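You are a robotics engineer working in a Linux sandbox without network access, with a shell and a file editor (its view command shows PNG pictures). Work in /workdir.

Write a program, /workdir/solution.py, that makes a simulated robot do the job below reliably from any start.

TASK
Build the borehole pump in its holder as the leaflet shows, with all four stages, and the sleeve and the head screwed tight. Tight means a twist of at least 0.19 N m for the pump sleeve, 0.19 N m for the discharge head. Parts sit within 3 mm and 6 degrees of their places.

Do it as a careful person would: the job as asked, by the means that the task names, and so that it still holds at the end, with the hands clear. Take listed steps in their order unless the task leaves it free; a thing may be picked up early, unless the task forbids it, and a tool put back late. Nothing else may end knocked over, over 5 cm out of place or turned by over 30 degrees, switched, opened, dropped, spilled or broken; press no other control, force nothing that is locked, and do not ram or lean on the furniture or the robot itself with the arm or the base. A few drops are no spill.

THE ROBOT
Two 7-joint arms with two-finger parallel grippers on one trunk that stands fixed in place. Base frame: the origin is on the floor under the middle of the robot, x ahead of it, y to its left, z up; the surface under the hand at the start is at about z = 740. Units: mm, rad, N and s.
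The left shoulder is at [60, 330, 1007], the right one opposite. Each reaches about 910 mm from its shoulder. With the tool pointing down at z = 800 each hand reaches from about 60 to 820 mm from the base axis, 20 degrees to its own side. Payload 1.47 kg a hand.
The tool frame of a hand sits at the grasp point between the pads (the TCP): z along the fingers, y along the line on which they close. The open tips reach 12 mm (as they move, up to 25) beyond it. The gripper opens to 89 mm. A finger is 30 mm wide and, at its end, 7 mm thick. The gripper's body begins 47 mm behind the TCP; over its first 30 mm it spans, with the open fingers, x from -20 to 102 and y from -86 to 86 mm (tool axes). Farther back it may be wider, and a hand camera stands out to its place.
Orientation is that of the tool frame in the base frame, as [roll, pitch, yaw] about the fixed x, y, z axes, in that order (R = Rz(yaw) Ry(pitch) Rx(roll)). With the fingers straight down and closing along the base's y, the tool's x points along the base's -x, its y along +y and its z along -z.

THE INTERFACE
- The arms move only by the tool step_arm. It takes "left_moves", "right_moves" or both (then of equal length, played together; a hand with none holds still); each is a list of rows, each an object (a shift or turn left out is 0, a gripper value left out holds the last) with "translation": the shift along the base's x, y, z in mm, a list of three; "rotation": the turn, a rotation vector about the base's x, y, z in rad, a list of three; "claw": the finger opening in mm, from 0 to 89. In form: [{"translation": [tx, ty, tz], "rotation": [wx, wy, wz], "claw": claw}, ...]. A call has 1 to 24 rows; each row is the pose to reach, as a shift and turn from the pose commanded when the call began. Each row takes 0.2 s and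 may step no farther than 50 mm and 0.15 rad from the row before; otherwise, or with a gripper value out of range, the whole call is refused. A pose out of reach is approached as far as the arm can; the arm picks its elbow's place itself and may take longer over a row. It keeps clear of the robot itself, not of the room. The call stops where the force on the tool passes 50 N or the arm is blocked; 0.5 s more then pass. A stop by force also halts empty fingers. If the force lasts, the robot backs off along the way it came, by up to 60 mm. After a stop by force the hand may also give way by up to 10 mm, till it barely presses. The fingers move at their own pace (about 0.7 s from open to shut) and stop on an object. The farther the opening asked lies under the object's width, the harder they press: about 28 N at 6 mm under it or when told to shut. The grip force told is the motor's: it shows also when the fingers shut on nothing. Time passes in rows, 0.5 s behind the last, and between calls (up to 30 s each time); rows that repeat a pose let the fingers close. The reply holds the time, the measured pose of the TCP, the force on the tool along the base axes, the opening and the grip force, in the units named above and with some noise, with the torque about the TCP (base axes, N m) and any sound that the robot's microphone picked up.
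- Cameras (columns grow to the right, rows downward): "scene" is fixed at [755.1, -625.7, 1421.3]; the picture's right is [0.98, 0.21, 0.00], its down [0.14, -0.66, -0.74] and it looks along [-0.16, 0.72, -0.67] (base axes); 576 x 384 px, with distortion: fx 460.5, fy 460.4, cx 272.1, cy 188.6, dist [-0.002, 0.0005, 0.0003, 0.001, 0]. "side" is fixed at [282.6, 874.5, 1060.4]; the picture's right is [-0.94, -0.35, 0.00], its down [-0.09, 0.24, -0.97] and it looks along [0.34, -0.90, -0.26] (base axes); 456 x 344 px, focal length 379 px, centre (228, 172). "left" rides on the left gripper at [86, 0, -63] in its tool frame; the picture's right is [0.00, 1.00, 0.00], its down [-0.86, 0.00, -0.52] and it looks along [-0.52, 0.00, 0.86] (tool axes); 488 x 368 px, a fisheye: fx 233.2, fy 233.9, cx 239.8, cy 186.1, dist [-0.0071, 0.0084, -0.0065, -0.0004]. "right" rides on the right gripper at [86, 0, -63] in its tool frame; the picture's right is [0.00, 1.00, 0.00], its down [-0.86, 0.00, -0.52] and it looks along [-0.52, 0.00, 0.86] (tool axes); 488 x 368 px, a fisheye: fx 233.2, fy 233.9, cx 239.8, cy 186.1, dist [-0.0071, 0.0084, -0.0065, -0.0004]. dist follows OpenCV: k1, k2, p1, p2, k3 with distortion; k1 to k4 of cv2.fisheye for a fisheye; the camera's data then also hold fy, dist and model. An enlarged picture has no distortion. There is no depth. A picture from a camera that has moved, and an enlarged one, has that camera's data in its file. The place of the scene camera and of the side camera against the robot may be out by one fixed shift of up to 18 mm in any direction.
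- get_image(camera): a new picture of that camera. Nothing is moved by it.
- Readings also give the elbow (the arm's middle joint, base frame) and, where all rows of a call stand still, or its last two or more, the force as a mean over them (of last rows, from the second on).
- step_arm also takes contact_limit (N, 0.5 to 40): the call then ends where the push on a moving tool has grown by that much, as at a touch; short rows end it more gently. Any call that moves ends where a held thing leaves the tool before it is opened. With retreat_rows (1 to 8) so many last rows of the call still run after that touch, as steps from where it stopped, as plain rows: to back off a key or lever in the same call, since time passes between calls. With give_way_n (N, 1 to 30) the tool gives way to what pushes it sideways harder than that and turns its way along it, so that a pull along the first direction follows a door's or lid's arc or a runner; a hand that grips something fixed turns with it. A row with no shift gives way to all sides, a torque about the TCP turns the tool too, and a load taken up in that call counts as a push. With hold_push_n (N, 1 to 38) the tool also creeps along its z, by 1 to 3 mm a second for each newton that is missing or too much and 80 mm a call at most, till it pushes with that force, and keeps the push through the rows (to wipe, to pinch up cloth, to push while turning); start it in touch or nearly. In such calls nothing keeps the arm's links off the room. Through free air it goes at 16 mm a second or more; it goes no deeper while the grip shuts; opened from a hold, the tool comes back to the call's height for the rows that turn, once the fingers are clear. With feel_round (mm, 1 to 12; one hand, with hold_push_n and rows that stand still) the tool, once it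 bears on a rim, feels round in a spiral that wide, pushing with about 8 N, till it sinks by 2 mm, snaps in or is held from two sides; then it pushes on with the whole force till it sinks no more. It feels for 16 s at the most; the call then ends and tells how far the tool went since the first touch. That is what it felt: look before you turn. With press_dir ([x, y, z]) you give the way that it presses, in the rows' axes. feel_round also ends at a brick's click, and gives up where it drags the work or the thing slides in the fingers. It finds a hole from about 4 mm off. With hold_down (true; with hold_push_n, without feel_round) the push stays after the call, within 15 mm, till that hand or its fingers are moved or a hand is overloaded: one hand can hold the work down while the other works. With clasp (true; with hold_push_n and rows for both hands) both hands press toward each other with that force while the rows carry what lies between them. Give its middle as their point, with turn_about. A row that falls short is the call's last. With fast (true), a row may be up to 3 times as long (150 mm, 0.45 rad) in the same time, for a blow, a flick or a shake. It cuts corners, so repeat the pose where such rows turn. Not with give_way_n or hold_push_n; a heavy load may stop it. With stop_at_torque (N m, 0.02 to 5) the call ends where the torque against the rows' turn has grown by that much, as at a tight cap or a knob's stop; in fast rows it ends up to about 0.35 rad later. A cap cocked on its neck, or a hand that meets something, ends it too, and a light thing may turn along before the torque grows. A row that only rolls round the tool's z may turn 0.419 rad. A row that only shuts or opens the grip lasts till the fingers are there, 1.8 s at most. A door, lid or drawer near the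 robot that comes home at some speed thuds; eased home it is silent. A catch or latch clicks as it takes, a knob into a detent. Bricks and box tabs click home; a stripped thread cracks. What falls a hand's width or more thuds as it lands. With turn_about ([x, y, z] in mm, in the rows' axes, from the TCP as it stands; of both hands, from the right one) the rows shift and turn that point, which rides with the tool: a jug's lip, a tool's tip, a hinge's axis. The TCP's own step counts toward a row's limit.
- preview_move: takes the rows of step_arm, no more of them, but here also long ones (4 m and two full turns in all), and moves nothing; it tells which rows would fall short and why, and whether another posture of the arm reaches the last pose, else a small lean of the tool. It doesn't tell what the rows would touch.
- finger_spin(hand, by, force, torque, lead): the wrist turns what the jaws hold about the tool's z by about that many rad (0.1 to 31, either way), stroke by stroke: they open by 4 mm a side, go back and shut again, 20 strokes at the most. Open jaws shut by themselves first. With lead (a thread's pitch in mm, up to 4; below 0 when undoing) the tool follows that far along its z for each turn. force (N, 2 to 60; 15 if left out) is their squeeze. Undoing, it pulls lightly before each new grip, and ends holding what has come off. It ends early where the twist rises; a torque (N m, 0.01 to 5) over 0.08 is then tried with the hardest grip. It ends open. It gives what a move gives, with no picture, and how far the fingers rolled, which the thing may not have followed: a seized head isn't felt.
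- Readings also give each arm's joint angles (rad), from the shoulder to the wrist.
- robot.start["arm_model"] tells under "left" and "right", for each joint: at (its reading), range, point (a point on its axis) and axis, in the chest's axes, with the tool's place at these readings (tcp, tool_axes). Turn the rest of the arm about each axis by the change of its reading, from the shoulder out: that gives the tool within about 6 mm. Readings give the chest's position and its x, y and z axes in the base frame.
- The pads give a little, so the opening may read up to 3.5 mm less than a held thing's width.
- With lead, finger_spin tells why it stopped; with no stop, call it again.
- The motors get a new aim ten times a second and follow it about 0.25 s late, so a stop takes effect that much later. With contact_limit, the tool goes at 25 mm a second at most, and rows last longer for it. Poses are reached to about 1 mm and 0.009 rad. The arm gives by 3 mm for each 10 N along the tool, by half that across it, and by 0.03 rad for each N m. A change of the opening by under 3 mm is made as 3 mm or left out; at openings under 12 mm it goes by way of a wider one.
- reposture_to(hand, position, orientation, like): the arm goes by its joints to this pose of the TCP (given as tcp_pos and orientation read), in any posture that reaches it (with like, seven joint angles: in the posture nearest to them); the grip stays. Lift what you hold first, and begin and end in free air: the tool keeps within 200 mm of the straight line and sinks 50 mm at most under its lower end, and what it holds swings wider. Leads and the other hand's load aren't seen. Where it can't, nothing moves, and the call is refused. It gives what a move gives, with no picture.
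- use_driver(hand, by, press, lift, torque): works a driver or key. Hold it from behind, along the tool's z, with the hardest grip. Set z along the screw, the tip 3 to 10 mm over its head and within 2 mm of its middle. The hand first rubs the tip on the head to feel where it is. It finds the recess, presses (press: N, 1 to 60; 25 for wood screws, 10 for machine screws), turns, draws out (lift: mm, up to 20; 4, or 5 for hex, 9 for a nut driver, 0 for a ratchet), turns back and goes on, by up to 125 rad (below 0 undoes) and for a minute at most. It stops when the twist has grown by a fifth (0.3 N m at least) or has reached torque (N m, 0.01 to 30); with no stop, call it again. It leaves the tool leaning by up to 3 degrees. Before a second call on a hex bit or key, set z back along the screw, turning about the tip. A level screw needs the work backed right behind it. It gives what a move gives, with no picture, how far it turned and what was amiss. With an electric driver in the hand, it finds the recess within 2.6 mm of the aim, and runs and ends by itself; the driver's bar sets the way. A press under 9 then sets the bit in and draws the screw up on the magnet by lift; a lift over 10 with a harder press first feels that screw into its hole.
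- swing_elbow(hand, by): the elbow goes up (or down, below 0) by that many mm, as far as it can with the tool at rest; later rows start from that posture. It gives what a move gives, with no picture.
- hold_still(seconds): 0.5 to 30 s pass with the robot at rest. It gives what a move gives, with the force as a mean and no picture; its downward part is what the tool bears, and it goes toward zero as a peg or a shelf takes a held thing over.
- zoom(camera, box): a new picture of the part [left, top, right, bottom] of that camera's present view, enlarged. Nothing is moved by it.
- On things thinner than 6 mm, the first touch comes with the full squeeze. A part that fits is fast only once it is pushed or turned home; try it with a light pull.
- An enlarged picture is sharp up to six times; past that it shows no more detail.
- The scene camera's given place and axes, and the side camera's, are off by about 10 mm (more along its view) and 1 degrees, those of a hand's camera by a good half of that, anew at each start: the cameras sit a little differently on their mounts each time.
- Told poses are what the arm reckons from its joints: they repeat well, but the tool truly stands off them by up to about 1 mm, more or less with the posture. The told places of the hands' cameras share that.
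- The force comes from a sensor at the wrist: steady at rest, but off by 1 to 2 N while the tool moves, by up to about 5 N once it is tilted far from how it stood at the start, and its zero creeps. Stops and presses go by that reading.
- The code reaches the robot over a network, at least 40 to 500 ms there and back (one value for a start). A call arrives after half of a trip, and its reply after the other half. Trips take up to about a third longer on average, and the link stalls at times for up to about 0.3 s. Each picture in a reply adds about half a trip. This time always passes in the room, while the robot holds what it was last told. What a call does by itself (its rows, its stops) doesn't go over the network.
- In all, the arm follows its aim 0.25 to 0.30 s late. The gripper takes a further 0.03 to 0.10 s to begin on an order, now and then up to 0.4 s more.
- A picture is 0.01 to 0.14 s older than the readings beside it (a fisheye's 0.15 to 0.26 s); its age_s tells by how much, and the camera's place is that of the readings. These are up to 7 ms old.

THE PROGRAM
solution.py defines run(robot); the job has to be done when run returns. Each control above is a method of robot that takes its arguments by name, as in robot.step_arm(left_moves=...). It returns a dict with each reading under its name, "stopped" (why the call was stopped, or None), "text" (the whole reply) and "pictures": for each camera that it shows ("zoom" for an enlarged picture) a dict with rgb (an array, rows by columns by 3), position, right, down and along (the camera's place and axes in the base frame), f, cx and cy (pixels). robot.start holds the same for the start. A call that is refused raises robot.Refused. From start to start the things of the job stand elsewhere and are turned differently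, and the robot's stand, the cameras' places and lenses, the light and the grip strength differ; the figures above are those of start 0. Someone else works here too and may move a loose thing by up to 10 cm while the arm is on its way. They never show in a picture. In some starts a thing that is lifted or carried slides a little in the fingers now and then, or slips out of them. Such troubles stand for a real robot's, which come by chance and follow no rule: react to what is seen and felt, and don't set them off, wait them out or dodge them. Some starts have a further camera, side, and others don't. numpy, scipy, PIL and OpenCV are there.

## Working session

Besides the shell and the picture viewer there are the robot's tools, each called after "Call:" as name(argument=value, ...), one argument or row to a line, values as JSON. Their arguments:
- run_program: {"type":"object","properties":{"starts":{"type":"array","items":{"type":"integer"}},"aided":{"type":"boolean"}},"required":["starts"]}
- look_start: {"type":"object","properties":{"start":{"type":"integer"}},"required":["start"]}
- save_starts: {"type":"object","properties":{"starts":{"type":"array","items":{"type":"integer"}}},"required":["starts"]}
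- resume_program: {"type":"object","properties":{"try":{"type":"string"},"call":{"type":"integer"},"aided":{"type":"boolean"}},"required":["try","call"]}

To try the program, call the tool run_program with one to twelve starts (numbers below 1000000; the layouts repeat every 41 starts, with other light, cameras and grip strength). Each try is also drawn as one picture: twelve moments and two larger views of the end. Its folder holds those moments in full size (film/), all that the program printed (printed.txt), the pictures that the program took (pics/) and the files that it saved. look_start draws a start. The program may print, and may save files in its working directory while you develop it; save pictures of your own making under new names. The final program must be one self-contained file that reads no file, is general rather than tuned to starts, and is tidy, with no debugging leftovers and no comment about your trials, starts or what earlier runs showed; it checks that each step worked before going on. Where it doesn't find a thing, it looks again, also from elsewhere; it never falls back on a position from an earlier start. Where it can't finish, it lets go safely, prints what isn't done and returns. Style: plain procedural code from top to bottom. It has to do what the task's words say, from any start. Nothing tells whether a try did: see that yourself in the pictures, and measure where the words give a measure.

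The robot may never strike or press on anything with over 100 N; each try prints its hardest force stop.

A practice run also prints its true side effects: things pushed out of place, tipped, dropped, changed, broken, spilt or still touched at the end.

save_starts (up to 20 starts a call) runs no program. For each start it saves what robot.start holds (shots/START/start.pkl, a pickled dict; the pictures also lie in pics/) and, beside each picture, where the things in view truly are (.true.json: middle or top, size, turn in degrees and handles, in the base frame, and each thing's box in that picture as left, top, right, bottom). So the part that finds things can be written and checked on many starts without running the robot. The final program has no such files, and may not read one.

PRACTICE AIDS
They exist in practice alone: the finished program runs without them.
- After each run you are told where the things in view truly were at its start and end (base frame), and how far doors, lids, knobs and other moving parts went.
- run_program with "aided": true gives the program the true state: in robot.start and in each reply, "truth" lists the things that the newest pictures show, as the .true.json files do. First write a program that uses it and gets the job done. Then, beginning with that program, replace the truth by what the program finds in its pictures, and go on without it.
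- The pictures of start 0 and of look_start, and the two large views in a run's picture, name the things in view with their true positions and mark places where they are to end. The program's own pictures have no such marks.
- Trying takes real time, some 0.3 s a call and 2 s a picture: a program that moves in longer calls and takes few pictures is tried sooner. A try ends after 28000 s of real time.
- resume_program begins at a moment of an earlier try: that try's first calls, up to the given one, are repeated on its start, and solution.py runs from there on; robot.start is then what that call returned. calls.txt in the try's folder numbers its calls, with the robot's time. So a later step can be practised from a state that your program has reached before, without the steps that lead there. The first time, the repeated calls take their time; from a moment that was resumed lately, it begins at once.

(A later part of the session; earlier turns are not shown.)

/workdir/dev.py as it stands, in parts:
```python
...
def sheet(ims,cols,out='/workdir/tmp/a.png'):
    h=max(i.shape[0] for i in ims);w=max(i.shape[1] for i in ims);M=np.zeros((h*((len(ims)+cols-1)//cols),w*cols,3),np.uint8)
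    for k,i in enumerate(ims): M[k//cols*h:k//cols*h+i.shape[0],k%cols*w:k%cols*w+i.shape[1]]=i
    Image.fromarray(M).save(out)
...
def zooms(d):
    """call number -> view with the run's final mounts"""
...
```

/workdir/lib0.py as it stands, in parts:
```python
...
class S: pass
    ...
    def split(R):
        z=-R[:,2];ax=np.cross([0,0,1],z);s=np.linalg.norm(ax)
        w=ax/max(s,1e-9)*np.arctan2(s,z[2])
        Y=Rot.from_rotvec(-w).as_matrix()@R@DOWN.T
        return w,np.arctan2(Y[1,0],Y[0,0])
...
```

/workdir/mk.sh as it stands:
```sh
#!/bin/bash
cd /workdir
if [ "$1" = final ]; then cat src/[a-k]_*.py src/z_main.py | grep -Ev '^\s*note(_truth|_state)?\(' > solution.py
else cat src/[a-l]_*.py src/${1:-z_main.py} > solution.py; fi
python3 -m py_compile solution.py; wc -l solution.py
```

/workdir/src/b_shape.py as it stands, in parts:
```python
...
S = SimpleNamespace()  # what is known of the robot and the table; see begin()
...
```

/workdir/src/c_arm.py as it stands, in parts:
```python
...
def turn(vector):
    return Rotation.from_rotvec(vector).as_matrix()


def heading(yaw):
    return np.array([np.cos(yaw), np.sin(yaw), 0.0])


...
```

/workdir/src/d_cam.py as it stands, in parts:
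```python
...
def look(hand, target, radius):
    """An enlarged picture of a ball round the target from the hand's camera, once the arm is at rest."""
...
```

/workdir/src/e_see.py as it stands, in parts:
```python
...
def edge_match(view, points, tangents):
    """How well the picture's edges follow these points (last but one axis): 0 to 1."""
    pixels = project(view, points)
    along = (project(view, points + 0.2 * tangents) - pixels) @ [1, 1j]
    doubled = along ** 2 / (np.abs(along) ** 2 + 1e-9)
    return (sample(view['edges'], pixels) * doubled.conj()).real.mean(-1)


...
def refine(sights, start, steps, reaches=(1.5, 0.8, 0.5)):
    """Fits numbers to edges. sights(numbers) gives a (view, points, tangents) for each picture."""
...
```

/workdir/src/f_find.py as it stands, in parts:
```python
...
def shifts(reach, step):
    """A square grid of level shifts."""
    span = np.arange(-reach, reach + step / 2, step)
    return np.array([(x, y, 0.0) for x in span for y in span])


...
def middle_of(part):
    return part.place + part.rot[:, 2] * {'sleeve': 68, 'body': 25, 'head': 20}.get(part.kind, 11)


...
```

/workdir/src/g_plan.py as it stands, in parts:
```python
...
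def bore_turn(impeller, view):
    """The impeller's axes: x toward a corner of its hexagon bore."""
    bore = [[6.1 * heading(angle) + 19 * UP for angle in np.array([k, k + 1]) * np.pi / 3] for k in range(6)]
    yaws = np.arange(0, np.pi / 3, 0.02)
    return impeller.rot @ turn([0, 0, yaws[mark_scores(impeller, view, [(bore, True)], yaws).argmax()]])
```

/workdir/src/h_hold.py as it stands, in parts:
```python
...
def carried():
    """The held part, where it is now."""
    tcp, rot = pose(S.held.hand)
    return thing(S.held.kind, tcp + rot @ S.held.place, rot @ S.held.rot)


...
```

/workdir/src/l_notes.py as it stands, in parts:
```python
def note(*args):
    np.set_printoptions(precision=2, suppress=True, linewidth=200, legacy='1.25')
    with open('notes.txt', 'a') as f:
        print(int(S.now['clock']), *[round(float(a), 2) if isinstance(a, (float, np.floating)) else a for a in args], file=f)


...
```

```bash
cd /workdir; cat src/l_notes.py; ls runs/053_start245; grep -n "note" src/j_build.py src/h_hold.py | head -30; sed -n 1,60p runs/053_start245/notes.txt | cut -c1-220
```

```text
def note(*args):
    np.set_printoptions(precision=2, suppress=True, linewidth=200, legacy='1.25')
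    with open('notes.txt', 'a') as f:
        print(int(S.now['clock']), *[round(float(a), 2) if isinstance(a, (float, np.floating)) else a for a in args], file=f)


def traced(robot, name, args):
    hand = args.get('hand') or args.get('camera') or ('left' if 'left_moves' in args else 'right')
    try:
        reply = getattr(robot, name)(**args)
    except S.robot.Refused as refusal:
        note('REFUSED', name, hand, args.get('position'), str(refusal)[:300])
        raise
    S.seen = reply
    S.count = getattr(S, 'count', 0) + 1
    if 'left_tcp_pos' in reply and name != 'zoom':
        known = ('clock', 'left_', 'right_', 'chest')
        extra = [l for l in reply['text'].splitlines() if not l.startswith(known)]
        with open('trace.txt', 'a') as f:
            print(S.count, reply['clock'], name[:4], hand[0], reply[hand + '_tcp_pos'], reply[hand + '_orientation'], reply[hand + '_grip_width'],
                  reply[hand + '_wrist_force'], reply[hand + '_joint angles'], extra, file=f)
    return reply


def note_truth(part):
    names = {'body': 'inlet body', 'bush': 'shaft bush', 'seat': 'valve seat'}
    things = [t for t in S.seen.get('truth') or [] if names.get(part.kind, part.kind) in t['name']]
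    if things:
        middle = part.place + part.rot[:, 2] * corners(part.kind)[:, 1].max() / 2
        t = min(things, key=lambda t: np.linalg.norm(t['centre'] - middle))
        tool = pose(S.held.hand)[1]
        error = (middle - t['centre']) @ turn([0, 0, yaw_of(tool)])
        note('TRUTH', part.kind, error, 'tilt', t.get('tilt'), np.degrees(np.arccos(min(1, part.rot[2, 2]))),
             'yaw', (np.degrees(np.arctan2(part.rot[1, 0], part.rot[0, 0])) - t['yaw'] + 30) % 60 - 30)


def true_things(kind=None):
    names = {'inlet body':'body','inlet screen':'screen','stage impeller':'impeller','stage diffuser':'diffuser','bearing spider':'spider','flanged shaft bush':'bush','valve seat':'seat','valve poppet':'poppet','pump sleeve':'sleeve','discharge head':'head'}
    return [dict(t, kind=names[t['name']]) for t in S.seen.get('truth') or [] if t['name'] in names and kind in (None, names[t['name']])]


KEPT = ('mount', 'holder', 'leaflet', 'stack', 'parts', 'held', 'tips', 'loose', 'arrow_read', 'count', 'arms', 'lens')


def note_state():
    import pickle
    pickle.dump({key: getattr(S, key) for key in KEPT}, open(f'state_{S.count}.pkl', 'wb'))


class Tracer:
    def __init__(self, robot):
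        self.robot, self.Refused = robot, robot.Refused

    def __getattr__(self, name):
        return lambda **args: traced(self.robot, name, args)


plain_begin, plain_bearings, plain_build = begin, get_bearings, build_in


def begin(robot):
    import pickle
    if robot.start['clock'] > 0:
        saved = pickle.load(open('/workdir/tmp/state.pkl', 'rb'))
        robot.start.update(arm_model=saved['arms'], pictures=saved['lens'])
    plain_begin(robot)
    S.robot = Tracer(robot)
    S.lens = {hand: dict(S.lens[hand], rgb=np.zeros((368, 488, 0))) for hand in HANDS}
    if robot.start['clock'] > 0:
        vars(S).update(saved)


def get_bearings():
    if S.holder is None:
        plain_bearings()
        note([(p.kind, round(getattr(p, 'score', 0), 2)) for p in S.parts])


def build_in(kind, seat):
    if not any(part.kind == kind and part.place[2] == seat for part in S.stack):
        plain_build(kind, seat)
calls.txt
film
film.png
notes.txt
pics
printed.txt
solution.py
state_121.pkl
state_143.pkl
state_164.pkl
state_185.pkl
state_206.pkl
state_227.pkl
state_248.pkl
state_269.pkl
state_292.pkl
state_313.pkl
state_333.pkl
state_353.pkl
state_374.pkl
state_434.pkl
state_66.pkl
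state_98.pkl
trace.txt
src/j_build.py:28:        note('axis', 'tip', shift, match)
src/j_build.py:37:    note('axis', top.kind, shift, match, np.mean(tips, 0) - top.place[:2] if tips else None)
src/j_build.py:93:        note('lower', kind, bool(S.now['stopped']), short, pose(hand)[0] - goal, S.now[hand + '_wrist_force'])
src/j_build.py:112:    note('seated', kind, heights[matches.argmax()], matches.max(), matches[np.abs(heights) < 3].max(), matches[np.abs(heights) > 8].max())
src/j_build.py:150:        note('spin', kind, reply['fingers rolled'], reply['stopped'], pose(hand)[0] - place)
src/j_build.py:226:            note_state()
src/j_build.py:241:            note('TROUBLE', trouble)
src/h_hold.py:51:    note('plan', min(options, key=lambda option: option[0])[:2])
src/h_hold.py:59:    note('grip', part.kind, gripped, pose(hand)[0] - place, np.degrees(np.arccos(min(1, -pose(hand)[1][2, 2]))))
src/h_hold.py:114:    note('held', S.held.kind, flat, free, np.array(scores))
src/h_hold.py:121:    note_truth(carried())
src/h_hold.py:147:    note('put', kind, costs.min(), goals[costs.argmin()].place)
56 mount right [ 3.19 -1.1  -5.35  0.26  1.67 -0.31] [570.97 179.69 740.  ] [0.93 0.83 0.71 0.9  0.99]
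81 mount left [ 0.2   1.91  2.95  0.54 -0.25  0.45] [570.39 178.34 740.  ] [0.95 0.85 0.85 0.89 0.84]
81 [('screen', 0.97), ('impeller', 0.92), ('impeller', 0.87), ('poppet', 0.87), ('seat', 0.85), ('head', 0.85), ('diffuser', 0.85), ('diffuser', 0.85), ('impeller', 0.83), ('diffuser', 0.82), ('spider', 0.81), ('body', 0
103 locate body 0.79 0.76 [-0.11 -1.41  0.  ]
103 yaw body 166.16 1.92 0.69
103 locate body 0.73 0.74 [-0.09  1.08  0.  ]
103 yaw body 165.01 1.82 0.62
103 plan (-1.2743769153885571, 'left')
110 locate body 0.77 0.76 [-0.33 -0.03  0.  ]
115 grip body 10.0 [0.24 0.16 0.59] 0.12
122 held body [ 0.69 -0.53 -0.    0.  ] [-0.9  -0.61  0.55  0.02] [0.67 0.78]
122 TRUTH body [-0.91 -0.02 -0.3 ] tilt 1 0.01 yaw -0.39
122 axis holder [-0.27 -0.33] 0.89 None
127 lower body False 0.3 [0.3  0.58 0.3 ] [0.2, 0.1, -3.2]
132 seated body 1.0 0.8 0.8 0.52
132 plan (1.2305088027194786, 'left')
139 locate screen 0.76 0.66 [-0.14 -1.48  0.  ]
144 grip screen 57.6 [ 0.05  0.81 -0.03] 48.7
156 held screen [-0.43  0.07 -0.49  0.  ] [ 0.16 -0.55 -3.61 -0.  ] [0.29 0.83]
156 TRUTH screen [-1.19  0.21 -0.52] tilt 0 0.19 yaw -17.3
156 axis tip [ 0.36 -2.44] 0.45
156 axis body [-0.23  1.01] 0.59 None
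165 lower screen False 0.69 [0.08 0.39 0.69] [1.9, 0.4, 0.3]
170 seated screen 3.0 0.64 0.63 0.53
170 plan (-0.9898607722894075, 'left')
177 locate impeller 0.76 0.83 [0.01 0.94 0.  ]
182 grip impeller 39.2 [-0.41  0.36 -0.25] 0.44
189 held impeller [-0.25  0.1   0.    0.  ] [ 0.96  0.14 -1.14 -0.01] [0.62 0.65]
189 TRUTH impeller [ 0.01 -0.03  0.5 ] tilt 0 0.13 yaw 26.63
189 yaw impeller 32.09 0.95 0.72
189 axis tip [-0.25  0.36] 0.89
196 lower impeller False 0.5 [0.09 0.29 0.5 ] [0.0, 0.4, -0.1]
200 seated impeller 1.0 0.65 0.65 0.49
200 plan (0.0, 'left')
207 locate diffuser 0.75 0.77 [-0.63 -1.93  0.  ]
213 grip diffuser 50.8 [0.23 0.53 0.31] 0.12
221 held diffuser [-0.89 -0.2   0.    0.  ] [ 0.32 -0.11 -1.32  0.02] [0.78 0.77]
221 TRUTH diffuser [ 0.3  -0.29  0.4 ] tilt 0 0.17 yaw 28.19
221 axis tip [-0.06  0.75] 0.62
227 lower diffuser False 0.5 [-0.18  0.03  0.5 ] [-0.1, 0.3, 0.0]
231 seated diffuser -1.0 0.69 0.69 0.4
231 plan (-0.6028294251027191, 'left')
236 locate impeller 0.74 0.85 [-1.18  0.33  0.  ]
242 grip impeller 39.6 [0.08 0.07 0.45] 0.45
248 held impeller [-0.61 -0.16 -0.01  0.  ] [ 1.05 -0.16 -1.43 -0.02] [0.67 0.73]
248 TRUTH impeller [ 0.56 -0.25  0.2 ] tilt 0 0.11 yaw -7.37
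248 yaw impeller 8.02 0.94 0.69
248 axis tip [-0.04  0.64] 0.81
254 lower impeller False 0.9 [-0.54  0.8   0.9 ] [0.2, 0.0, 0.1]
258 seated impeller 4.0 0.73 0.72 0.52
258 plan (0.0, 'left')
265 locate diffuser 0.74 0.77 [-0.22 -0.57  0.  ]
271 grip diffuser 49.6 [-0.28 -0.23  0.11] 0.24
279 held diffuser [-1.41 -0.24 -0.01  0.  ] [ 0.3  -0.15 -1.78  0.02] [0.73 0.77]
279 TRUTH diffuser [1.24 0.18 0.1 ] tilt 0 0.31 yaw 13.22
279 axis tip [0.02 0.36] 0.77
285 lower diffuser False 0.3 [-0.5   0.36  0.3 ] [-0.1, 0.2, -0.1]
290 seated diffuser 1.0 0.62 0.62 0.3
290 plan (0.16032797432513352, 'left')
296 locate impeller 0.87 0.87 [0.51 0.15 0.  ]
```

```bash
cd /workdir; cat > t31.py <<'EOF'
import glob,re,sys,numpy as np
errs=[];body=[]
for d in sorted(glob.glob(sys.argv[1])):
    try: L=open(d+'/notes.txt').read().splitlines()
    except: continue
    row=[]
    for a,b in zip(L,L[1:]):
        if 'TRUTH impeller' in a and 'yaw impeller' in b:
            e=(float(a.split()[-1])+float(b.split()[3])+30)%60-30
            row.append(round(e,1));errs.append(e)
        if 'TRUTH body' in a: row.append('B'+a.split()[-1]); body.append(float(a.split()[-1]))
    print(d,row)
errs=np.array(errs);print(len(errs),errs.mean(),errs.std(),np.abs(errs).max(), np.std(body))
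EOF
python3 t31.py 'runs/05[23]_*'; sed -n 45,115p src/j_build.py; grep -n "def mark_scores" -A48 src/g_plan.py src/f_find.py src/h_hold.py | cut -d- -f3- | cut -c1-200
```

```text
runs/052_start228 ['B0.3', -2.2, -0.2, 2.0, 3.4]
runs/052_start237 ['B0.13', 1.4, 2.1, -1.4, -1.2]
runs/052_start238 ['B-0.1', -0.7, 1.0, -1.1, -2.1]
runs/052_start239 ['B0.22', 1.2, -0.6, -1.5, 1.9]
runs/052_start240 ['B-0.1', -1.0, 0.6, 3.7, 0.2]
runs/052_start241 ['B0.24', -1.1, 2.3, -1.8, -0.5]
runs/052_start242 ['B0.61', -0.6, 1.6, -0.5, -1.4]
runs/052_start243 ['B-0.22', -1.3, -0.2, 3.9, 0.0]
runs/052_start244 ['B0.24', 0.3, 0.8, -1.2, -0.5]
runs/052_start245 ['B-0.05', -0.5, -1.0, 2.0, 0.1]
runs/053_start228 ['B-0.22', 'B-0.16', 0.6, -1.1, 2.0, 1.0]
runs/053_start243 ['B0.5', -0.3, -2.3, 1.8, -2.4]
runs/053_start245 ['B-0.39', -1.3, 0.6, 0.3, 6.3]
runs/053_start248 ['B0.01', 2.5, 0.8, 1.8, 3.6]
runs/053_start250 ['B0.01', -2.5, 2.0, 5.3, 2.0]
runs/053_start259 ['B0.01', 1.0, -0.7, -1.3, -0.6]
runs/053_start262 ['B-0.5', 1.6, -1.0, -1.2, -0.9]
runs/053_start267 ['B0.24', 2.9, 2.7, 0.9, 1.6]
runs/053_start271 ['B-0.56', -1.9, -0.7, 0.2, 1.3]
runs/053_start274 ['B-0.04', -0.6, -0.0, -0.5, -0.6]
80 0.3556249999999997 1.7768883221449236 6.310000000000002 0.293689486940253
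    """Which of these turns of the held part the arm brings over the pump and down with most ease."""
    poses = [tool_for(S.holder.place * [1, 1, 0] + z * UP, rot) for rot in turns
             for z in (height, max(seat, height - 110))]
    costs = posture(S.held.hand, *zip(*poses))[1]
    costs[[room(tcp + gripper(60) @ tool.T, [S.holder] + S.stack).min() < 5 for tcp, tool in poses]] = np.inf
    costs = costs.reshape(-1, 2).max(1)
    costs = costs + [0.1 * abs((yaw_of(tool) - bearing(S.held.hand, S.holder.place)) % (2 * np.pi) - np.pi)
                     for _, tool in poses[::2]]
    return turns[costs.argmin()] if costs.min() < 1.6 else None


def insert(seat):
    """Lowers the held part onto its seat, or down the shaft as far as the palm allows.

    Returns False if the arm cannot get there with this grip."""
    hand, kind = S.held.hand, S.held.kind
    period = {'body': np.pi, 'impeller': np.pi / 3}.get(kind, np.pi / 12)
    turns = [S.holder.rot @ turn([0, 0, np.pi / 2 + yaw]) for yaw in np.arange(0, 6.28, period)]
    height = max(stack_top(), TABLE + SHAFT_TIP) + 10
    for attempt in range(4):
        rot = easiest_turn(seat, height, turns)
        if rot is None:
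            return False
        beside = S.holder.place + 70 * heading(yaw_of(tool_for(S.holder.place, rot)[1]))
        beside[2] = height
        if attempt == 0:
            travel(hand, *tool_for(beside, rot))
        else:
            line(hand, *tool_for(beside, rot))
        top = np.array([*S.holder.place[:2], min(seat, stack_top())])
        view = look(hand, (beside + 10 * UP + top) / 2, 100)
        sight_held(view, attempt > 0)
        if kind == 'impeller':
            S.held.rot = pose(hand)[1].T @ bore_turn(carried(), view)
            rot = min(turns, key=lambda option: np.abs(option - carried().rot).sum())
        axis = sight_axis(hand, view)
        tcp, tool = tool_for(np.append(axis, stack_top() + 10), rot)
        if kind == 'body':
            line(hand, *tool_for(np.append(axis, height), rot))
        line(hand, tcp, tool)
        if np.abs(pose(hand)[0] - tcp)[:2].max() > 0.55:
            line(hand, tcp, tool)
        goal = tool_for(np.append(axis, seat), rot)[0]
        if S.stack:
            behind = (goal - np.append(axis, TABLE + SHAFT_TIP)) @ tool[:, 2]
            goal[2] += max(behind - PALM, 0) / -tool[2, 2]
        line(hand, goal + 0.5 * UP, tool, touch=6)
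        short = pose(hand)[0][2] - goal[2]
        note('lower', kind, bool(S.now['stopped']), short, pose(hand)[0] - goal, S.now[hand + '_wrist_force'])
        if short < SLACK.get(kind, 3):
            return True
        line(hand, tcp, tool)
    raise Trouble(f'the {kind} does not go onto its seat')


def height_on_pump(hand, kind, seat):
    """How far over its seat a part is seen on the pump; None if it is not seen there."""
    part = thing(kind, [*S.holder.place[:2], seat])
    top = part.place + UP * min(corners(kind)[:, 1].max(), 46 if kind == 'body' else 999)
    place = viewpoint(top, pose(hand)[1], 0.5, 180)
    place[2] = max(place[2], stack_top() + 35, top[2] + 50)
    park(OTHER[hand])
    line(hand, place, claw=70)
    view = look(hand, top + 15 * UP, 70)
    points, tangents = edges_of(part, view)
    heights, offsets = np.arange(-3, 100.0), shifts(2.25, 0.75)
    matches = edge_match(view, points + (heights[:, None, None] * UP + offsets)[:, :, None], tangents).max(1)
    note('seated', kind, heights[matches.argmax()], matches.max(), matches[np.abs(heights) < 3].max(), matches[np.abs(heights) > 8].max())
    if matches[heights <= 3].max() > max(0.42, matches.max() - 0.1):
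        return 0
    return heights[matches.argmax()] if matches.max() > 0.5 else None
src/g_plan.py:232:def mark_scores(part, view, groups, yaws):
    """How well the part's marks lie on the picture's edges at each of these turns.

    Marks are lines (start, end) in groups; unless a group shows all round, its near lines count."""
    scores, shares = np.zeros(len(yaws)), np.linspace(0.1, 0.9, 10)[:, None, None]
    for (i, yaw), (group, all_round) in product(enumerate(yaws), groups):
        lines = np.array(group) @ (part.rot @ turn([0, 0, yaw])).T
        near = all_round | (lines.sum(1)[:, :2] @ (view['eye'] - part.place)[:2] > 0)
        starts, ways = lines[near, 0], lines[near, 1] - lines[near, 0]
        scores[i] += edge_match(view, part.place + starts + shares * ways, ways / 20).mean()
    note('yaw', part.kind, np.degrees(yaws[scores.argmax()]), scores.max(), np.median(scores))
    return scores + np.roll(scores, 1) + np.roll(scores, -1)


def read_turn(body):
    """Looks at the body and turns its axes: x along the flats of its foot, toward a corner of its shaft."""
    shaft = [[5.77 * heading(k * np.pi / 3) + z * UP for z in (52, 122)] for k in range(6)]
    ribs = [[23.6 * heading((k + 0.5) * np.pi / 2 + side) + z * UP for z in (13, 30)]
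            for k in range(4) for side in (-0.106, 0.106)]
    flats = [[(-18, y, 0), (18, y, 0)] for y in (-22, 22)]
    flats += [[(x, y, 0), (x, y, 8)] for x in (-18.1, 18.1) for y in (-22, 22)]
    yaws, scores = np.arange(0, np.pi, 0.02), []
    for view in side_views(body.place + 45 * UP, (0.85, 0.6), 270, 80):
        confirm(body, view)
        scores.append(mark_scores(body, view, [(shaft, False), (ribs, False), (flats, False)], yaws))
    if not scores:
        raise Trouble('the body is out of reach')
    body.rot = body.rot @ turn([0, 0, yaws[sum(scores).argmax()]])


def bore_turn(impeller, view):
    """The impeller's axes: x toward a corner of its hexagon bore."""
    bore = [[6.1 * heading(angle) + 19 * UP for angle in np.array([k, k + 1]) * np.pi / 3] for k in range(6)]
    yaws = np.arange(0, np.pi / 3, 0.02)
    return impeller.rot @ turn([0, 0, yaws[mark_scores(impeller, view, [(bore, True)], yaws).argmax()]])
```

```bash
cd /workdir; cat dev.py; ls runs/053_start245/pics | head -20; ls runs/053_start245/pics | wc -l; grep -n "yaw impeller" runs/053_start245/notes.txt; cat runs/053_start245/pics/$(ls runs/053_start245/pics | grep json | sed -n 30p) | head -c 900
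```

```text
import json,glob,pickle,sys,numpy as np,cv2
from PIL import Image
np.set_printoptions(precision=2,suppress=True,linewidth=170)
import os
exec(''.join(open(f).read() for f in sorted(glob.glob('/workdir/src/[a-l]_*.py'))))
NAMES={'inlet body':'body','inlet screen':'screen','stage impeller':'impeller','stage diffuser':'diffuser','bearing spider':'spider','flanged shaft bush':'bush','valve seat':'seat','valve poppet':'poppet','pump sleeve':'sleeve','discharge head':'head'}
def note(*a): pass
def truth(s):
    T={}
    for f in glob.glob(f'/workdir/shots/{s%41}/pics/*.true.json'):
        for t in json.load(open(f))['things']:
            if t['name'] in NAMES: T[(t['name'],tuple(t['centre']))]=dict(t,kind=NAMES[t['name']])
    return list(T.values())
def load(f,err=np.zeros(6)):
    p=json.load(open(f.replace('.png','.json')));p['rgb']=np.array(Image.open(f).convert('RGB'))
    v=prepared(p,err);v['raw']=p['rgb'];v['file']=f;return v
def draw(v,P,col=(255,0,0),k=1,im=None):
    if im is None: im=cv2.resize(v['raw'],None,fx=k,fy=k,interpolation=cv2.INTER_CUBIC)
    for u in (project(v,P)+0.5)*k-0.5: cv2.circle(im,(int(u[0]*16),int(u[1]*16)),16,col,-1,cv2.LINE_AA,4)
    return im
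def sheet(ims,cols,out='/workdir/tmp/a.png'):
    h=max(i.shape[0] for i in ims);w=max(i.shape[1] for i in ims);M=np.zeros((h*((len(ims)+cols-1)//cols),w*cols,3),np.uint8)
    for k,i in enumerate(ims): M[k//cols*h:k//cols*h+i.shape[0],k%cols*w:k%cols*w+i.shape[1]]=i
    Image.fromarray(M).save(out)
def setup(s=0):
    d=pickle.load(open(f'/workdir/shots/{s}/start.pkl','rb'));S.arms=d['arm_model'];S.chest=np.array(d['chest position']);S.now=d
def surveys():
    """(start, views) with calibrated cameras where the run has calibration pictures"""
    out=[]
    for d in sorted(glob.glob('/workdir/runs/02[56]_start*')):
        s=int(d.split('start')[-1]);fs=sorted(glob.glob(d+'/pics/*zoom.png'));V=[load(f) for f in fs]
        if len(fs)>=16:
            c=d+'/mount.npy'
            if not os.path.exists(c):
                h=find_holder(V[:8]);np.save(c,[fit_mount(V[12:16],h)[0],fit_mount(V[8:12],h)[0]])
            m=np.load(c);V=[corrected(v,m[i//4]) for i,v in enumerate(V[:8])]
        out.append((s,V[:8],len(fs)>=16))
    return out
def calsets(pattern):
    out=[]
    for d in sorted(glob.glob(pattern)):
        fs=sorted(glob.glob(d+'/pics/*zoom.png'))
        if len(fs)<18: continue
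        V=[load(f) for f in fs[:18]];h=find_holder(V[:8])
        for hand,o in (('right',8),('left',13)):
            out.append(dict(name=d[-7:]+hand,views=[V[o],V[o+1],V[o+2],V[o+3+('028' in d)]],fingers=V[o+4-('028' in d)],holder=h))
    return out
def runviews(d,word):
    """(note words, calibrated view, holder) for each note line holding the word"""
    calls=np.array([float(l.split()[1]) for l in open(f'{d}/calls.txt') if 'zoom' in l])
    fs=sorted(glob.glob(f'{d}/pics/*zoom.png'));M={}
    for c in calsets(d):
        v=c['fingers'];R=v['told_axes']@CAMERA_AXES.T;tcp=v['told_eye']-R@CAMERA_PLACE
        m,h,q=fit_mount(c['views'],c['holder'],v,finger_edges(tcp,R));M['right' if 'right' in c['name'] else 'left']=m
    out=[];hand='left'
    for l in open(f'{d}/notes.txt'):
        if ' plan ' in l or ' raise ' in l or ' relay ' in l: hand='right' if 'right' in l else 'left'
        if word in l:
            f=fs[np.argmin(np.abs(calls-int(l.split()[0])-0.5))];out.append((l.split(),load(f,M[hand]),h,hand))
    return out
def survey(d):
    fs=sorted(glob.glob(d+'/pics/*zoom.png'));c=d+'/mount2.pkl'
    if len(fs)<18: return None
    if not os.path.exists(c):
        M={}
        for cs in calsets(d):
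            v=cs['fingers'];R=v['told_axes']@CAMERA_AXES.T;tcp=v['told_eye']-R@CAMERA_PLACE
            m,h,q=fit_mount(cs['views'],cs['holder'],v,finger_edges(tcp,R));M['right' if 'right' in cs['name'] else 'left']=m
        pickle.dump((M,h),open(c,'wb'))
    M,h=pickle.load(open(c,'rb'))
    V=[load(f,M['left' if i<4 else 'right']) for i,f in enumerate(fs[:8])]
    S.holder=h;S.mount=M;S.leaflet=find_leaflet(V);find_parts(V,[])
    return V
def unshot(f):
    v=pickle.load(open(f,'rb'));v['raw']=v['rgb'];v['rgb']=np.float32(v['rgb']);v['edges']=edge_field(v['rgb']);v['free']=np.ones(v['rgb'].shape[:2],np.float32);return v
def zooms(d):
    """call number -> view with the run's final mounts"""
    st=pickle.load(open(sorted(glob.glob(d+'/state_*.pkl'),key=lambda f:int(f.split('_')[-1][:-4]))[0],'rb'))
    calls=[(int(l.split()[0]),float(l.split()[1])) for l in open(f'{d}/calls.txt') if 'zoom' in l and 'refused' not in l.lower()]
    fs=sorted(glob.glob(f'{d}/pics/*zoom.png'),key=lambda f:int(os.path.basename(f).split('_')[0]))
    def get(t):
        k=int(np.argmin([abs(c[1]-t-0.5) for c in calls]));j=json.load(open(fs[k].replace('.png','.json')))
        tr=[l.split() for l in open(d+'/trace.txt')];prev=[l for l in tr if float(l[1])<=calls[k][1]+0.01][-1]
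        return load(fs[k],st['mount']['left' if prev[3]=='l' else 'right'])
    return get
def state(d,n):
    vars(S).update(pickle.load(open(f'{d}/state_{n}.pkl','rb')))
def studies(pattern='runs/03[7-9]_*/study_*.pkl'):
    out=[]
    for f in sorted(glob.glob(pattern)):
        d=pickle.load(open(f,'rb'));d['file']=f
        for v in d['views']:
            v['raw']=v['rgb'];v['rgb']=np.float32(v['rgb']);v['edges']=edge_field(v['rgb']);v['free']=np.ones(v['rgb'].shape[:2],np.float32)
        out.append(d)
    return out
000_left.json
000_left.png
000_right.json
000_right.png
000_scene.json
000_scene.png
000_side.json
000_side.png
005_zoom.json
005_zoom.png
008_zoom.json
008_zoom.png
012_zoom.json
012_zoom.png
015_zoom.json
015_zoom.png
020_zoom.json
020_zoom.png
024_zoom.json
024_zoom.png
156
30:189 yaw impeller 32.09 0.95 0.72
47:248 yaw impeller 8.02 0.94 0.69
64:309 yaw impeller 58.44 0.95 0.75
81:370 yaw impeller 26.36 0.83 0.7
{"position": [540.0, 124.4, 1035.2], "right": [0.8658, -0.5005, -0.0026], "down": [-0.4783, -0.8258, -0.2989], "along": [0.1475, 0.2601, -0.9543], "f": 806.9, "cx": 243.1, "cy": 203.7, "age_s": 0.188}
```

```bash
cd /workdir; cat > t32.py <<'EOF'
from dev import *
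ims=[]
for d in ('runs/053_start245','runs/053_start250'):
    z=zooms(d)
    for l in open(d+'/notes.txt'):
        if 'yaw impeller' in l:
            v=z(int(l.split()[0]));ims.append(v['raw']);print(v['raw'].shape,v['f'])
sheet(ims,4)
EOF
python3 t32.py
```

```text
(488, 488, 3) 254.6
(488, 488, 3) 238.1
(488, 488, 3) 221.4
(488, 488, 3) 189.3
(488, 488, 3) 251.9
(488, 488, 3) 232.9
(488, 488, 3) 213.4
(488, 488, 3) 235.5
```

View /workdir/tmp/a.png

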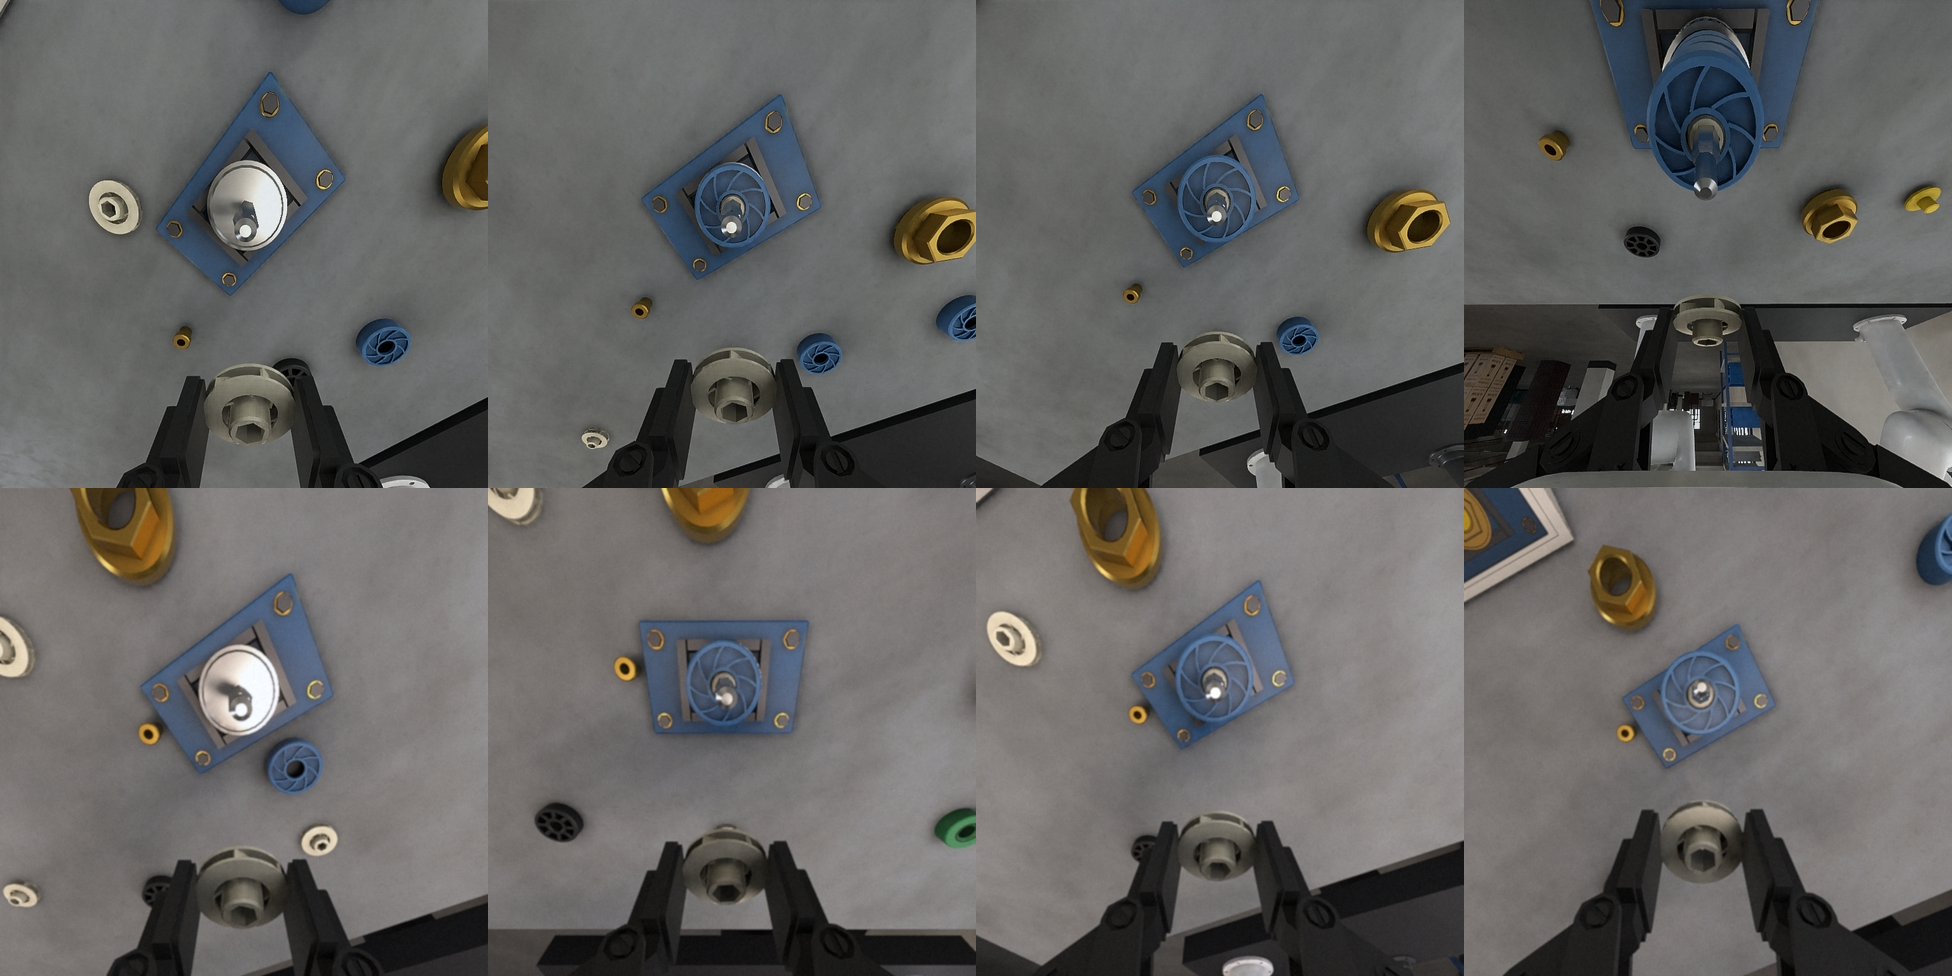

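```bash
cd /workdir; cp -r src tmp/src_054; python3 - <<'EOF'
import re
p='src/g_plan.py';s=open(p).read()
old=s[s.index('def bore_turn'):]
print(old)
new='''def bore_turn(hand, impeller):
    """The impeller's axes, from a close view of its hexagon bore: x toward a corner of it."""
    top = impeller.place + 19 * impeller.rot[:, 2]
    view = look(hand, top, 20)
    sides = [(k * np.pi / 3 + np.pi / 6, along) for k in range(6) for along in np.linspace(-2.4, 2.4, 9)]
    tangents = np.array([heading(angle + np.pi / 2) for angle, _ in sides])
    points = np.array([5.3 * heading(angle) + along * heading(angle + np.pi / 2) for angle, along in sides])

    def sights(numbers):
        rot = impeller.rot @ turn([0, 0, numbers[2]])
        return [(view, top + [*numbers[:2], 0] + points @ rot.T, tangents @ rot.T)]
    offsets = shifts(3, 0.2)
    matches, yaw = max([(edge_match(view, sight[1] + offsets[:, None], sight[2]), yaw)
                        for yaw in np.arange(0, np.pi / 3, 0.04) for sight in sights([0, 0, yaw])],
                       key=lambda found: found[0].max())
    numbers = refine(sights, [*offsets[matches.argmax(), :2], yaw], [0.5, 0.5, 0.05], (0.3, 0.2))
    note('bore', matches.max(), offsets[matches.argmax()], np.degrees(yaw), numbers[:2], np.degrees(numbers[2]))
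    note_bore(view, impeller, numbers)
    return impeller.rot @ turn([0, 0, numbers[2]])
'''
open(p,'w').write(s.replace(old,new))
p='src/j_build.py';s=open(p).read()
s=s.replace("bore_turn(carried(), view)","bore_turn(hand, carried())")
s=s.replace("    note('seated', kind,","    note_yaws(kind)\n    note('seated', kind,")
open(p,'w').write(s)
p='src/l_notes.py';s=open(p).read()
s=s.replace("def true_things(",'''def note_bore(view, part, numbers):
    import pickle
    things = true_things('impeller')
    if things:
        t = min(things, key=lambda t: np.linalg.norm(t['centre'] - middle_of(part)))
        rot = part.rot @ turn([0, 0, numbers[2]])
        note('BORE error', (np.degrees(np.arctan2(rot[1, 0], rot[0, 0])) - t['yaw'] + 30) % 60 - 30, t['yaw'])
        keep = {k: v for k, v in view.items() if k not in ('edges', 'free')}
        pickle.dump((dict(keep, rgb=np.float16(view['rgb'])), part, t), open(f'bore_{S.count}.pkl', 'wb'))


def note_yaws(kind):
    note('YAWS', kind, [(t['kind'][:3], int(t['centre'][2]), round((t['yaw'] + 60) % 60 - 30, 1)) for t in true_things()
                        if t['kind'] in ('body', 'impeller') and np.linalg.norm((t['centre'] - S.holder.place)[:2]) < 10])


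def true_things(''')
open(p,'w').write(s)
s=open('mk.sh').read().replace("note(_truth|_state)?","note(_[a-z]+)?")
open('mk.sh','w').write(s)
EOF
./mk.sh
```

```text
def bore_turn(impeller, view):
    """The impeller's axes: x toward a corner of its hexagon bore."""
    bore = [[6.1 * heading(angle) + 19 * UP for angle in np.array([k, k + 1]) * np.pi / 3] for k in range(6)]
    yaws = np.arange(0, np.pi / 3, 0.02)
    return impeller.rot @ turn([0, 0, yaws[mark_scores(impeller, view, [(bore, True)], yaws).argmax()]])

1672 solution.py
```

Call:
run_program(
  starts=[100016,100018,245,250,100019],
  aided=true,
)

```text
start 100016: the program ran to its end; ended at 943 s after 476 calls; force stops 0; side effects: none; picture: runs/058_start100016/film.png
truly, at the start (base frame, mm): inlet body middle [878.0, -80.0, 813.0], turned 21.0 degrees; inlet screen middle [510.0, 362.0, 752.0], turned 58.0 degrees; stage impeller middle [563.0, 508.0, 749.0], turned -131.0 degrees; stage diffuser middle [614.0, -73.0, 750.0], turned 117.0 degrees; stage impeller middle [703.0, 230.0, 749.0], turned -45.0 degrees; stage diffuser middle [351.0, -205.0, 750.0], turned -112.0 degrees; stage impeller middle [749.0, 10.0, 749.0], turned -36.0 degrees; stage diffuser middle [697.0, -249.0, 750.0], turned 121.0 degrees; stage impeller middle [573.0, 278.0, 749.0], turned -167.0 degrees; stage diffuser middle [526.0, 19.0, 750.0], turned 76.0 degrees; bearing spider middle [528.0, 176.0, 748.0], turned -157.0 degrees; flanged shaft bush middle [696.0, 395.0, 752.0], turned 126.0 degrees; valve seat middle [541.0, -155.0, 749.0], turned 174.0 degrees; valve poppet middle [399.0, 17.0, 754.0], turned -170.0 degrees; pump sleeve middle [741.0, 111.0, 769.0], turned -110.0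 degrees; discharge head middle [737.0, -114.0, 762.0], turned -79.0 degrees
truly, at the end (base frame, mm): inlet body middle [620.0, 80.0, 821.0], turned 89.0 degrees; inlet screen middle [620.0, 80.0, 770.0], turned -140.0 degrees; stage impeller middle [620.0, 80.0, 803.0], turned -89.0 degrees; stage diffuser middle [621.0, 80.0, 824.0], turned -140.0 degrees; stage impeller middle [620.0, 80.0, 843.0], turned 28.0 degrees; stage diffuser middle [620.0, 80.0, 864.0], turned -22.0 degrees; stage impeller middle [620.0, 80.0, 863.0], turned -31.0 degrees; stage diffuser middle [620.0, 81.0, 844.0], turned -133.0 degrees; stage impeller middle [620.0, 80.0, 823.0], turned -89.0 degrees; stage diffuser middle [621.0, 80.0, 804.0], turned -176.0 degrees; bearing spider middle [620.0, 80.0, 882.0], turned -112.0 degrees; flanged shaft bush middle [620.0, 80.0, 886.0], turned -175.0 degrees; valve seat middle [620.0, 80.0, 899.0], turned -80.0 degrees; valve poppet middle [621.0, 80.0, 915.0], turned -66.0 degrees; pump sleeve middle [620.0, 80.0, 850.0], turned -57.0 degrees; discharge head middle [620.0, 80.0, 932.0], turned -7.0 degrees
The pump is built, with the sleeve and the head screwed tight.

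start 100018: the program ran to its end; ended at 991 s after 473 calls; force stops 0; side effects: none; picture: runs/058_start100018/film.png
truly, at the start (base frame, mm): inlet body middle [334.0, 132.0, 813.0], turned 140.0 degrees; inlet screen middle [653.0, 262.0, 752.0], turned 153.0 degrees; stage impeller middle [557.0, 442.0, 749.0], turned 106.0 degrees; stage diffuser middle [732.0, 46.0, 750.0], turned -127.0 degrees; stage impeller middle [563.0, 216.0, 749.0], turned 127.0 degrees; stage diffuser middle [363.0, 33.0, 750.0], turned 36.0 degrees; stage impeller middle [462.0, 198.0, 749.0], turned 2.0 degrees; stage diffuser middle [797.0, -99.0, 750.0], turned 158.0 degrees; stage impeller middle [340.0, 313.0, 749.0], turned 111.0 degrees; stage diffuser middle [513.0, -205.0, 750.0], turned -138.0 degrees; bearing spider middle [721.0, 375.0, 748.0], turned -153.0 degrees; flanged shaft bush middle [622.0, 148.0, 752.0], turned -129.0 degrees; valve seat middle [626.0, -313.0, 749.0], turned -143.0 degrees; valve poppet middle [681.0, -191.0, 754.0], turned -35.0 degrees; pump sleeve middle [452.0, 30.0, 769.0], turned -164.0 degrees; discharge head middle [587.0, -47.0, 762.0], turned -165.0 degrees
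truly, at the end (base frame, mm): inlet body middle [570.0, 79.0, 821.0], turned 89.0 degrees; inlet screen middle [570.0, 79.0, 770.0], turned 108.0 degrees; stage impeller middle [570.0, 79.0, 823.0], turned -152.0 degrees; stage diffuser middle [570.0, 80.0, 844.0], turned -112.0 degrees; stage impeller middle [570.0, 79.0, 803.0], turned -153.0 degrees; stage diffuser middle [571.0, 79.0, 824.0], turned 142.0 degrees; stage impeller middle [570.0, 80.0, 843.0], turned 89.0 degrees; stage diffuser middle [570.0, 80.0, 864.0], turned -171.0 degrees; stage impeller middle [570.0, 80.0, 863.0], turned -151.0 degrees; stage diffuser middle [571.0, 79.0, 804.0], turned -21.0 degrees; bearing spider middle [570.0, 80.0, 882.0], turned -95.0 degrees; flanged shaft bush middle [570.0, 80.0, 886.0], turned 172.0 degrees; valve seat middle [570.0, 79.0, 899.0], turned -9.0 degrees; valve poppet middle [570.0, 80.0, 915.0], turned 99.0 degrees; pump sleeve middle [570.0, 79.0, 850.0], turned -32.0 degrees; discharge head middle [570.0, 79.0, 932.0], turned -60.0 degrees
The pump is built, with the sleeve and the head screwed tight.

start 245: the program ran to its end; ended at 860 s after 477 calls; force stops 0; side effects: none; picture: runs/058_start245/film.png
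truly, at the start (base frame, mm): inlet body middle [659.0, 158.0, 813.0], turned 165.0 degrees; inlet screen middle [658.0, 483.0, 752.0], turned 78.0 degrees; stage impeller middle [648.0, 259.0, 749.0], turned -113.0 degrees; stage diffuser middle [369.0, 172.0, 750.0], turned 62.0 degrees; stage impeller middle [479.0, 139.0, 749.0], turned -26.0 degrees; stage diffuser middle [331.0, 6.0, 750.0], turned -72.0 degrees; stage impeller middle [777.0, 112.0, 749.0], turned -99.0 degrees; stage diffuser middle [637.0, 58.0, 750.0], turned -28.0 degrees; stage impeller middle [386.0, 550.0, 749.0], turned 178.0 degrees; stage diffuser middle [627.0, -208.0, 750.0], turned -96.0 degrees; bearing spider middle [402.0, 276.0, 748.0], turned -171.0 degrees; flanged shaft bush middle [532.0, 317.0, 752.0], turned 42.0 degrees; valve seat middle [550.0, -115.0, 749.0], turned -112.0 degrees; valve poppet middle [472.0, -73.0, 754.0], turned 73.0 degrees; pump sleeve middle [764.0, -52.0, 769.0], turned 118.0 degrees; discharge head middle [456.0, 32.0, 762.0], turned 70.0 degrees
truly, at the end (base frame, mm): inlet body middle [570.0, 179.0, 821.0], turned 88.0 degrees; inlet screen middle [571.0, 179.0, 770.0], turned -150.0 degrees; stage impeller middle [570.0, 179.0, 823.0], turned -151.0 degrees; stage diffuser middle [571.0, 179.0, 844.0], turned 165.0 degrees; stage impeller middle [570.0, 179.0, 803.0], turned -31.0 degrees; stage diffuser middle [570.0, 179.0, 824.0], turned 59.0 degrees; stage impeller middle [570.0, 180.0, 863.0], turned 28.0 degrees; stage diffuser middle [571.0, 179.0, 804.0], turned 75.0 degrees; stage impeller middle [570.0, 179.0, 843.0], turned -151.0 degrees; stage diffuser middle [571.0, 179.0, 864.0], turned 8.0 degrees; bearing spider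 middle [570.0, 179.0, 882.0], turned -83.0 degrees; flanged shaft bush middle [570.0, 180.0, 886.0], turned 115.0 degrees; valve seat middle [570.0, 179.0, 899.0], turned 10.0 degrees; valve poppet middle [571.0, 179.0, 915.0], turned -166.0 degrees; pump sleeve middle [570.0, 179.0, 850.0], turned 40.0 degrees; discharge head middle [570.0, 179.0, 932.0], turned -175.0 degrees
The pump is built, with the sleeve and the head screwed tight.

start 250: the program ran to its end; ended at 1161 s after 531 calls; force stops 0; side effects: none; picture: runs/058_start250/film.png
truly, at the start (base frame, mm): inlet body middle [714.0, 321.0, 813.0], turned -107.0 degrees; inlet screen middle [766.0, 477.0, 752.0], turned 84.0 degrees; stage impeller middle [491.0, 75.0, 749.0], turned 27.0 degrees; stage diffuser middle [670.0, -186.0, 750.0], turned -20.0 degrees; stage impeller middle [790.0, 224.0, 749.0], turned -118.0 degrees; stage diffuser middle [587.0, 65.0, 750.0], turned -102.0 degrees; stage impeller middle [560.0, 147.0, 749.0], turned 11.0 degrees; stage diffuser middle [650.0, -316.0, 750.0], turned -3.0 degrees; stage impeller middle [609.0, 446.0, 749.0], turned 123.0 degrees; stage diffuser middle [733.0, -343.0, 750.0], turned -87.0 degrees; bearing spider middle [517.0, 283.0, 748.0], turned 81.0 degrees; flanged shaft bush middle [681.0, 162.0, 752.0], turned -136.0 degrees; valve seat middle [509.0, -221.0, 749.0], turned 101.0 degrees; valve poppet middle [780.0, -201.0, 754.0], turned -171.0 degrees; pump sleeve middle [857.0, -86.0, 769.0], turned -6.0 degrees; discharge head middle [787.0, 91.0, 762.0], turned 110.0 degrees
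truly, at the end (base frame, mm): inlet body middle [670.0, 79.0, 821.0], turned -91.0 degrees; inlet screen middle [670.0, 79.0, 770.0], turned -165.0 degrees; stage impeller middle [670.0, 79.0, 843.0], turned 90.0 degrees; stage diffuser middle [670.0, 80.0, 864.0], turned 71.0 degrees; stage impeller middle [670.0, 79.0, 863.0], turned -90.0 degrees; stage diffuser middle [670.0, 79.0, 804.0], turned -101.0 degrees; stage impeller middle [670.0, 79.0, 803.0], turned 92.0 degrees; stage diffuser middle [669.0, 79.0, 844.0], turned 102.0 degrees; stage impeller middle [670.0, 79.0, 823.0], turned -149.0 degrees; stage diffuser middle [670.0, 79.0, 824.0], turned 31.0 degrees; bearing spider middle [670.0, 79.0, 882.0], turned 166.0 degrees; flanged shaft bush middle [670.0, 79.0, 886.0], turned -151.0 degrees; valve seat middle [670.0, 79.0, 899.0], turned -169.0 degrees; valve poppet middle [670.0, 79.0, 915.0], turned -96.0 degrees; pump sleeve middle [670.0, 79.0, 850.0], turned -4.0 degrees; discharge head middle [670.0, 79.0, 932.0], turned -160.0 degrees
Trying again: the diffuser was not gripped.
The pump is built, with the sleeve and the head screwed tight.

start 100019: the program ran to its end; ended at 949 s after 474 calls; force stops 0; side effects: none; picture: runs/058_start100019/film.png
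truly, at the start (base frame, mm): inlet body middle [606.0, 345.0, 813.0], turned -56.0 degrees; inlet screen middle [687.0, 482.0, 752.0], turned -12.0 degrees; stage impeller middle [713.0, 332.0, 749.0], turned 24.0 degrees; stage diffuser middle [628.0, 27.0, 750.0], turned -5.0 degrees; stage impeller middle [443.0, 527.0, 749.0], turned -167.0 degrees; stage diffuser middle [498.0, 194.0, 750.0], turned -160.0 degrees; stage impeller middle [453.0, 420.0, 749.0], turned 70.0 degrees; stage diffuser middle [812.0, -28.0, 750.0], turned 2.0 degrees; stage impeller middle [421.0, 116.0, 749.0], turned 132.0 degrees; stage diffuser middle [510.0, -10.0, 750.0], turned -42.0 degrees; bearing spider middle [444.0, 281.0, 748.0], turned -69.0 degrees; flanged shaft bush middle [366.0, 216.0, 752.0], turned 122.0 degrees; valve seat middle [525.0, -90.0, 749.0], turned -85.0 degrees; valve poppet middle [708.0, -51.0, 754.0], turned 44.0 degrees; pump sleeve middle [753.0, 78.0, 769.0], turned 88.0 degrees; discharge head middle [672.0, 191.0, 762.0], turned 178.0 degrees
truly, at the end (base frame, mm): inlet body middle [570.0, 180.0, 821.0], turned -89.0 degrees; inlet screen middle [570.0, 180.0, 770.0], turned -40.0 degrees; stage impeller middle [570.0, 180.0, 803.0], turned 91.0 degrees; stage diffuser middle [570.0, 179.0, 804.0], turned 97.0 degrees; stage impeller middle [570.0, 180.0, 823.0], turned 90.0 degrees; stage diffuser middle [570.0, 179.0, 844.0], turned 6.0 degrees; stage impeller middle [570.0, 180.0, 863.0], turned 30.0 degrees; stage diffuser middle [570.0, 180.0, 864.0], turned 33.0 degrees; stage impeller middle [570.0, 180.0, 843.0], turned 91.0 degrees; stage diffuser middle [570.0, 180.0, 824.0], turned 79.0 degrees; bearing spider middle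 [570.0, 180.0, 882.0], turned -98.0 degrees; flanged shaft bush middle [570.0, 180.0, 886.0], turned 97.0 degrees; valve seat middle [570.0, 180.0, 899.0], turned 36.0 degrees; valve poppet middle [569.0, 180.0, 915.0], turned 92.0 degrees; pump sleeve middle [570.0, 180.0, 850.0], turned -25.0 degrees; discharge head middle [570.0, 180.0, 932.0], turned -137.0 degrees
The pump is built, with the sleeve and the head screwed tight.
```

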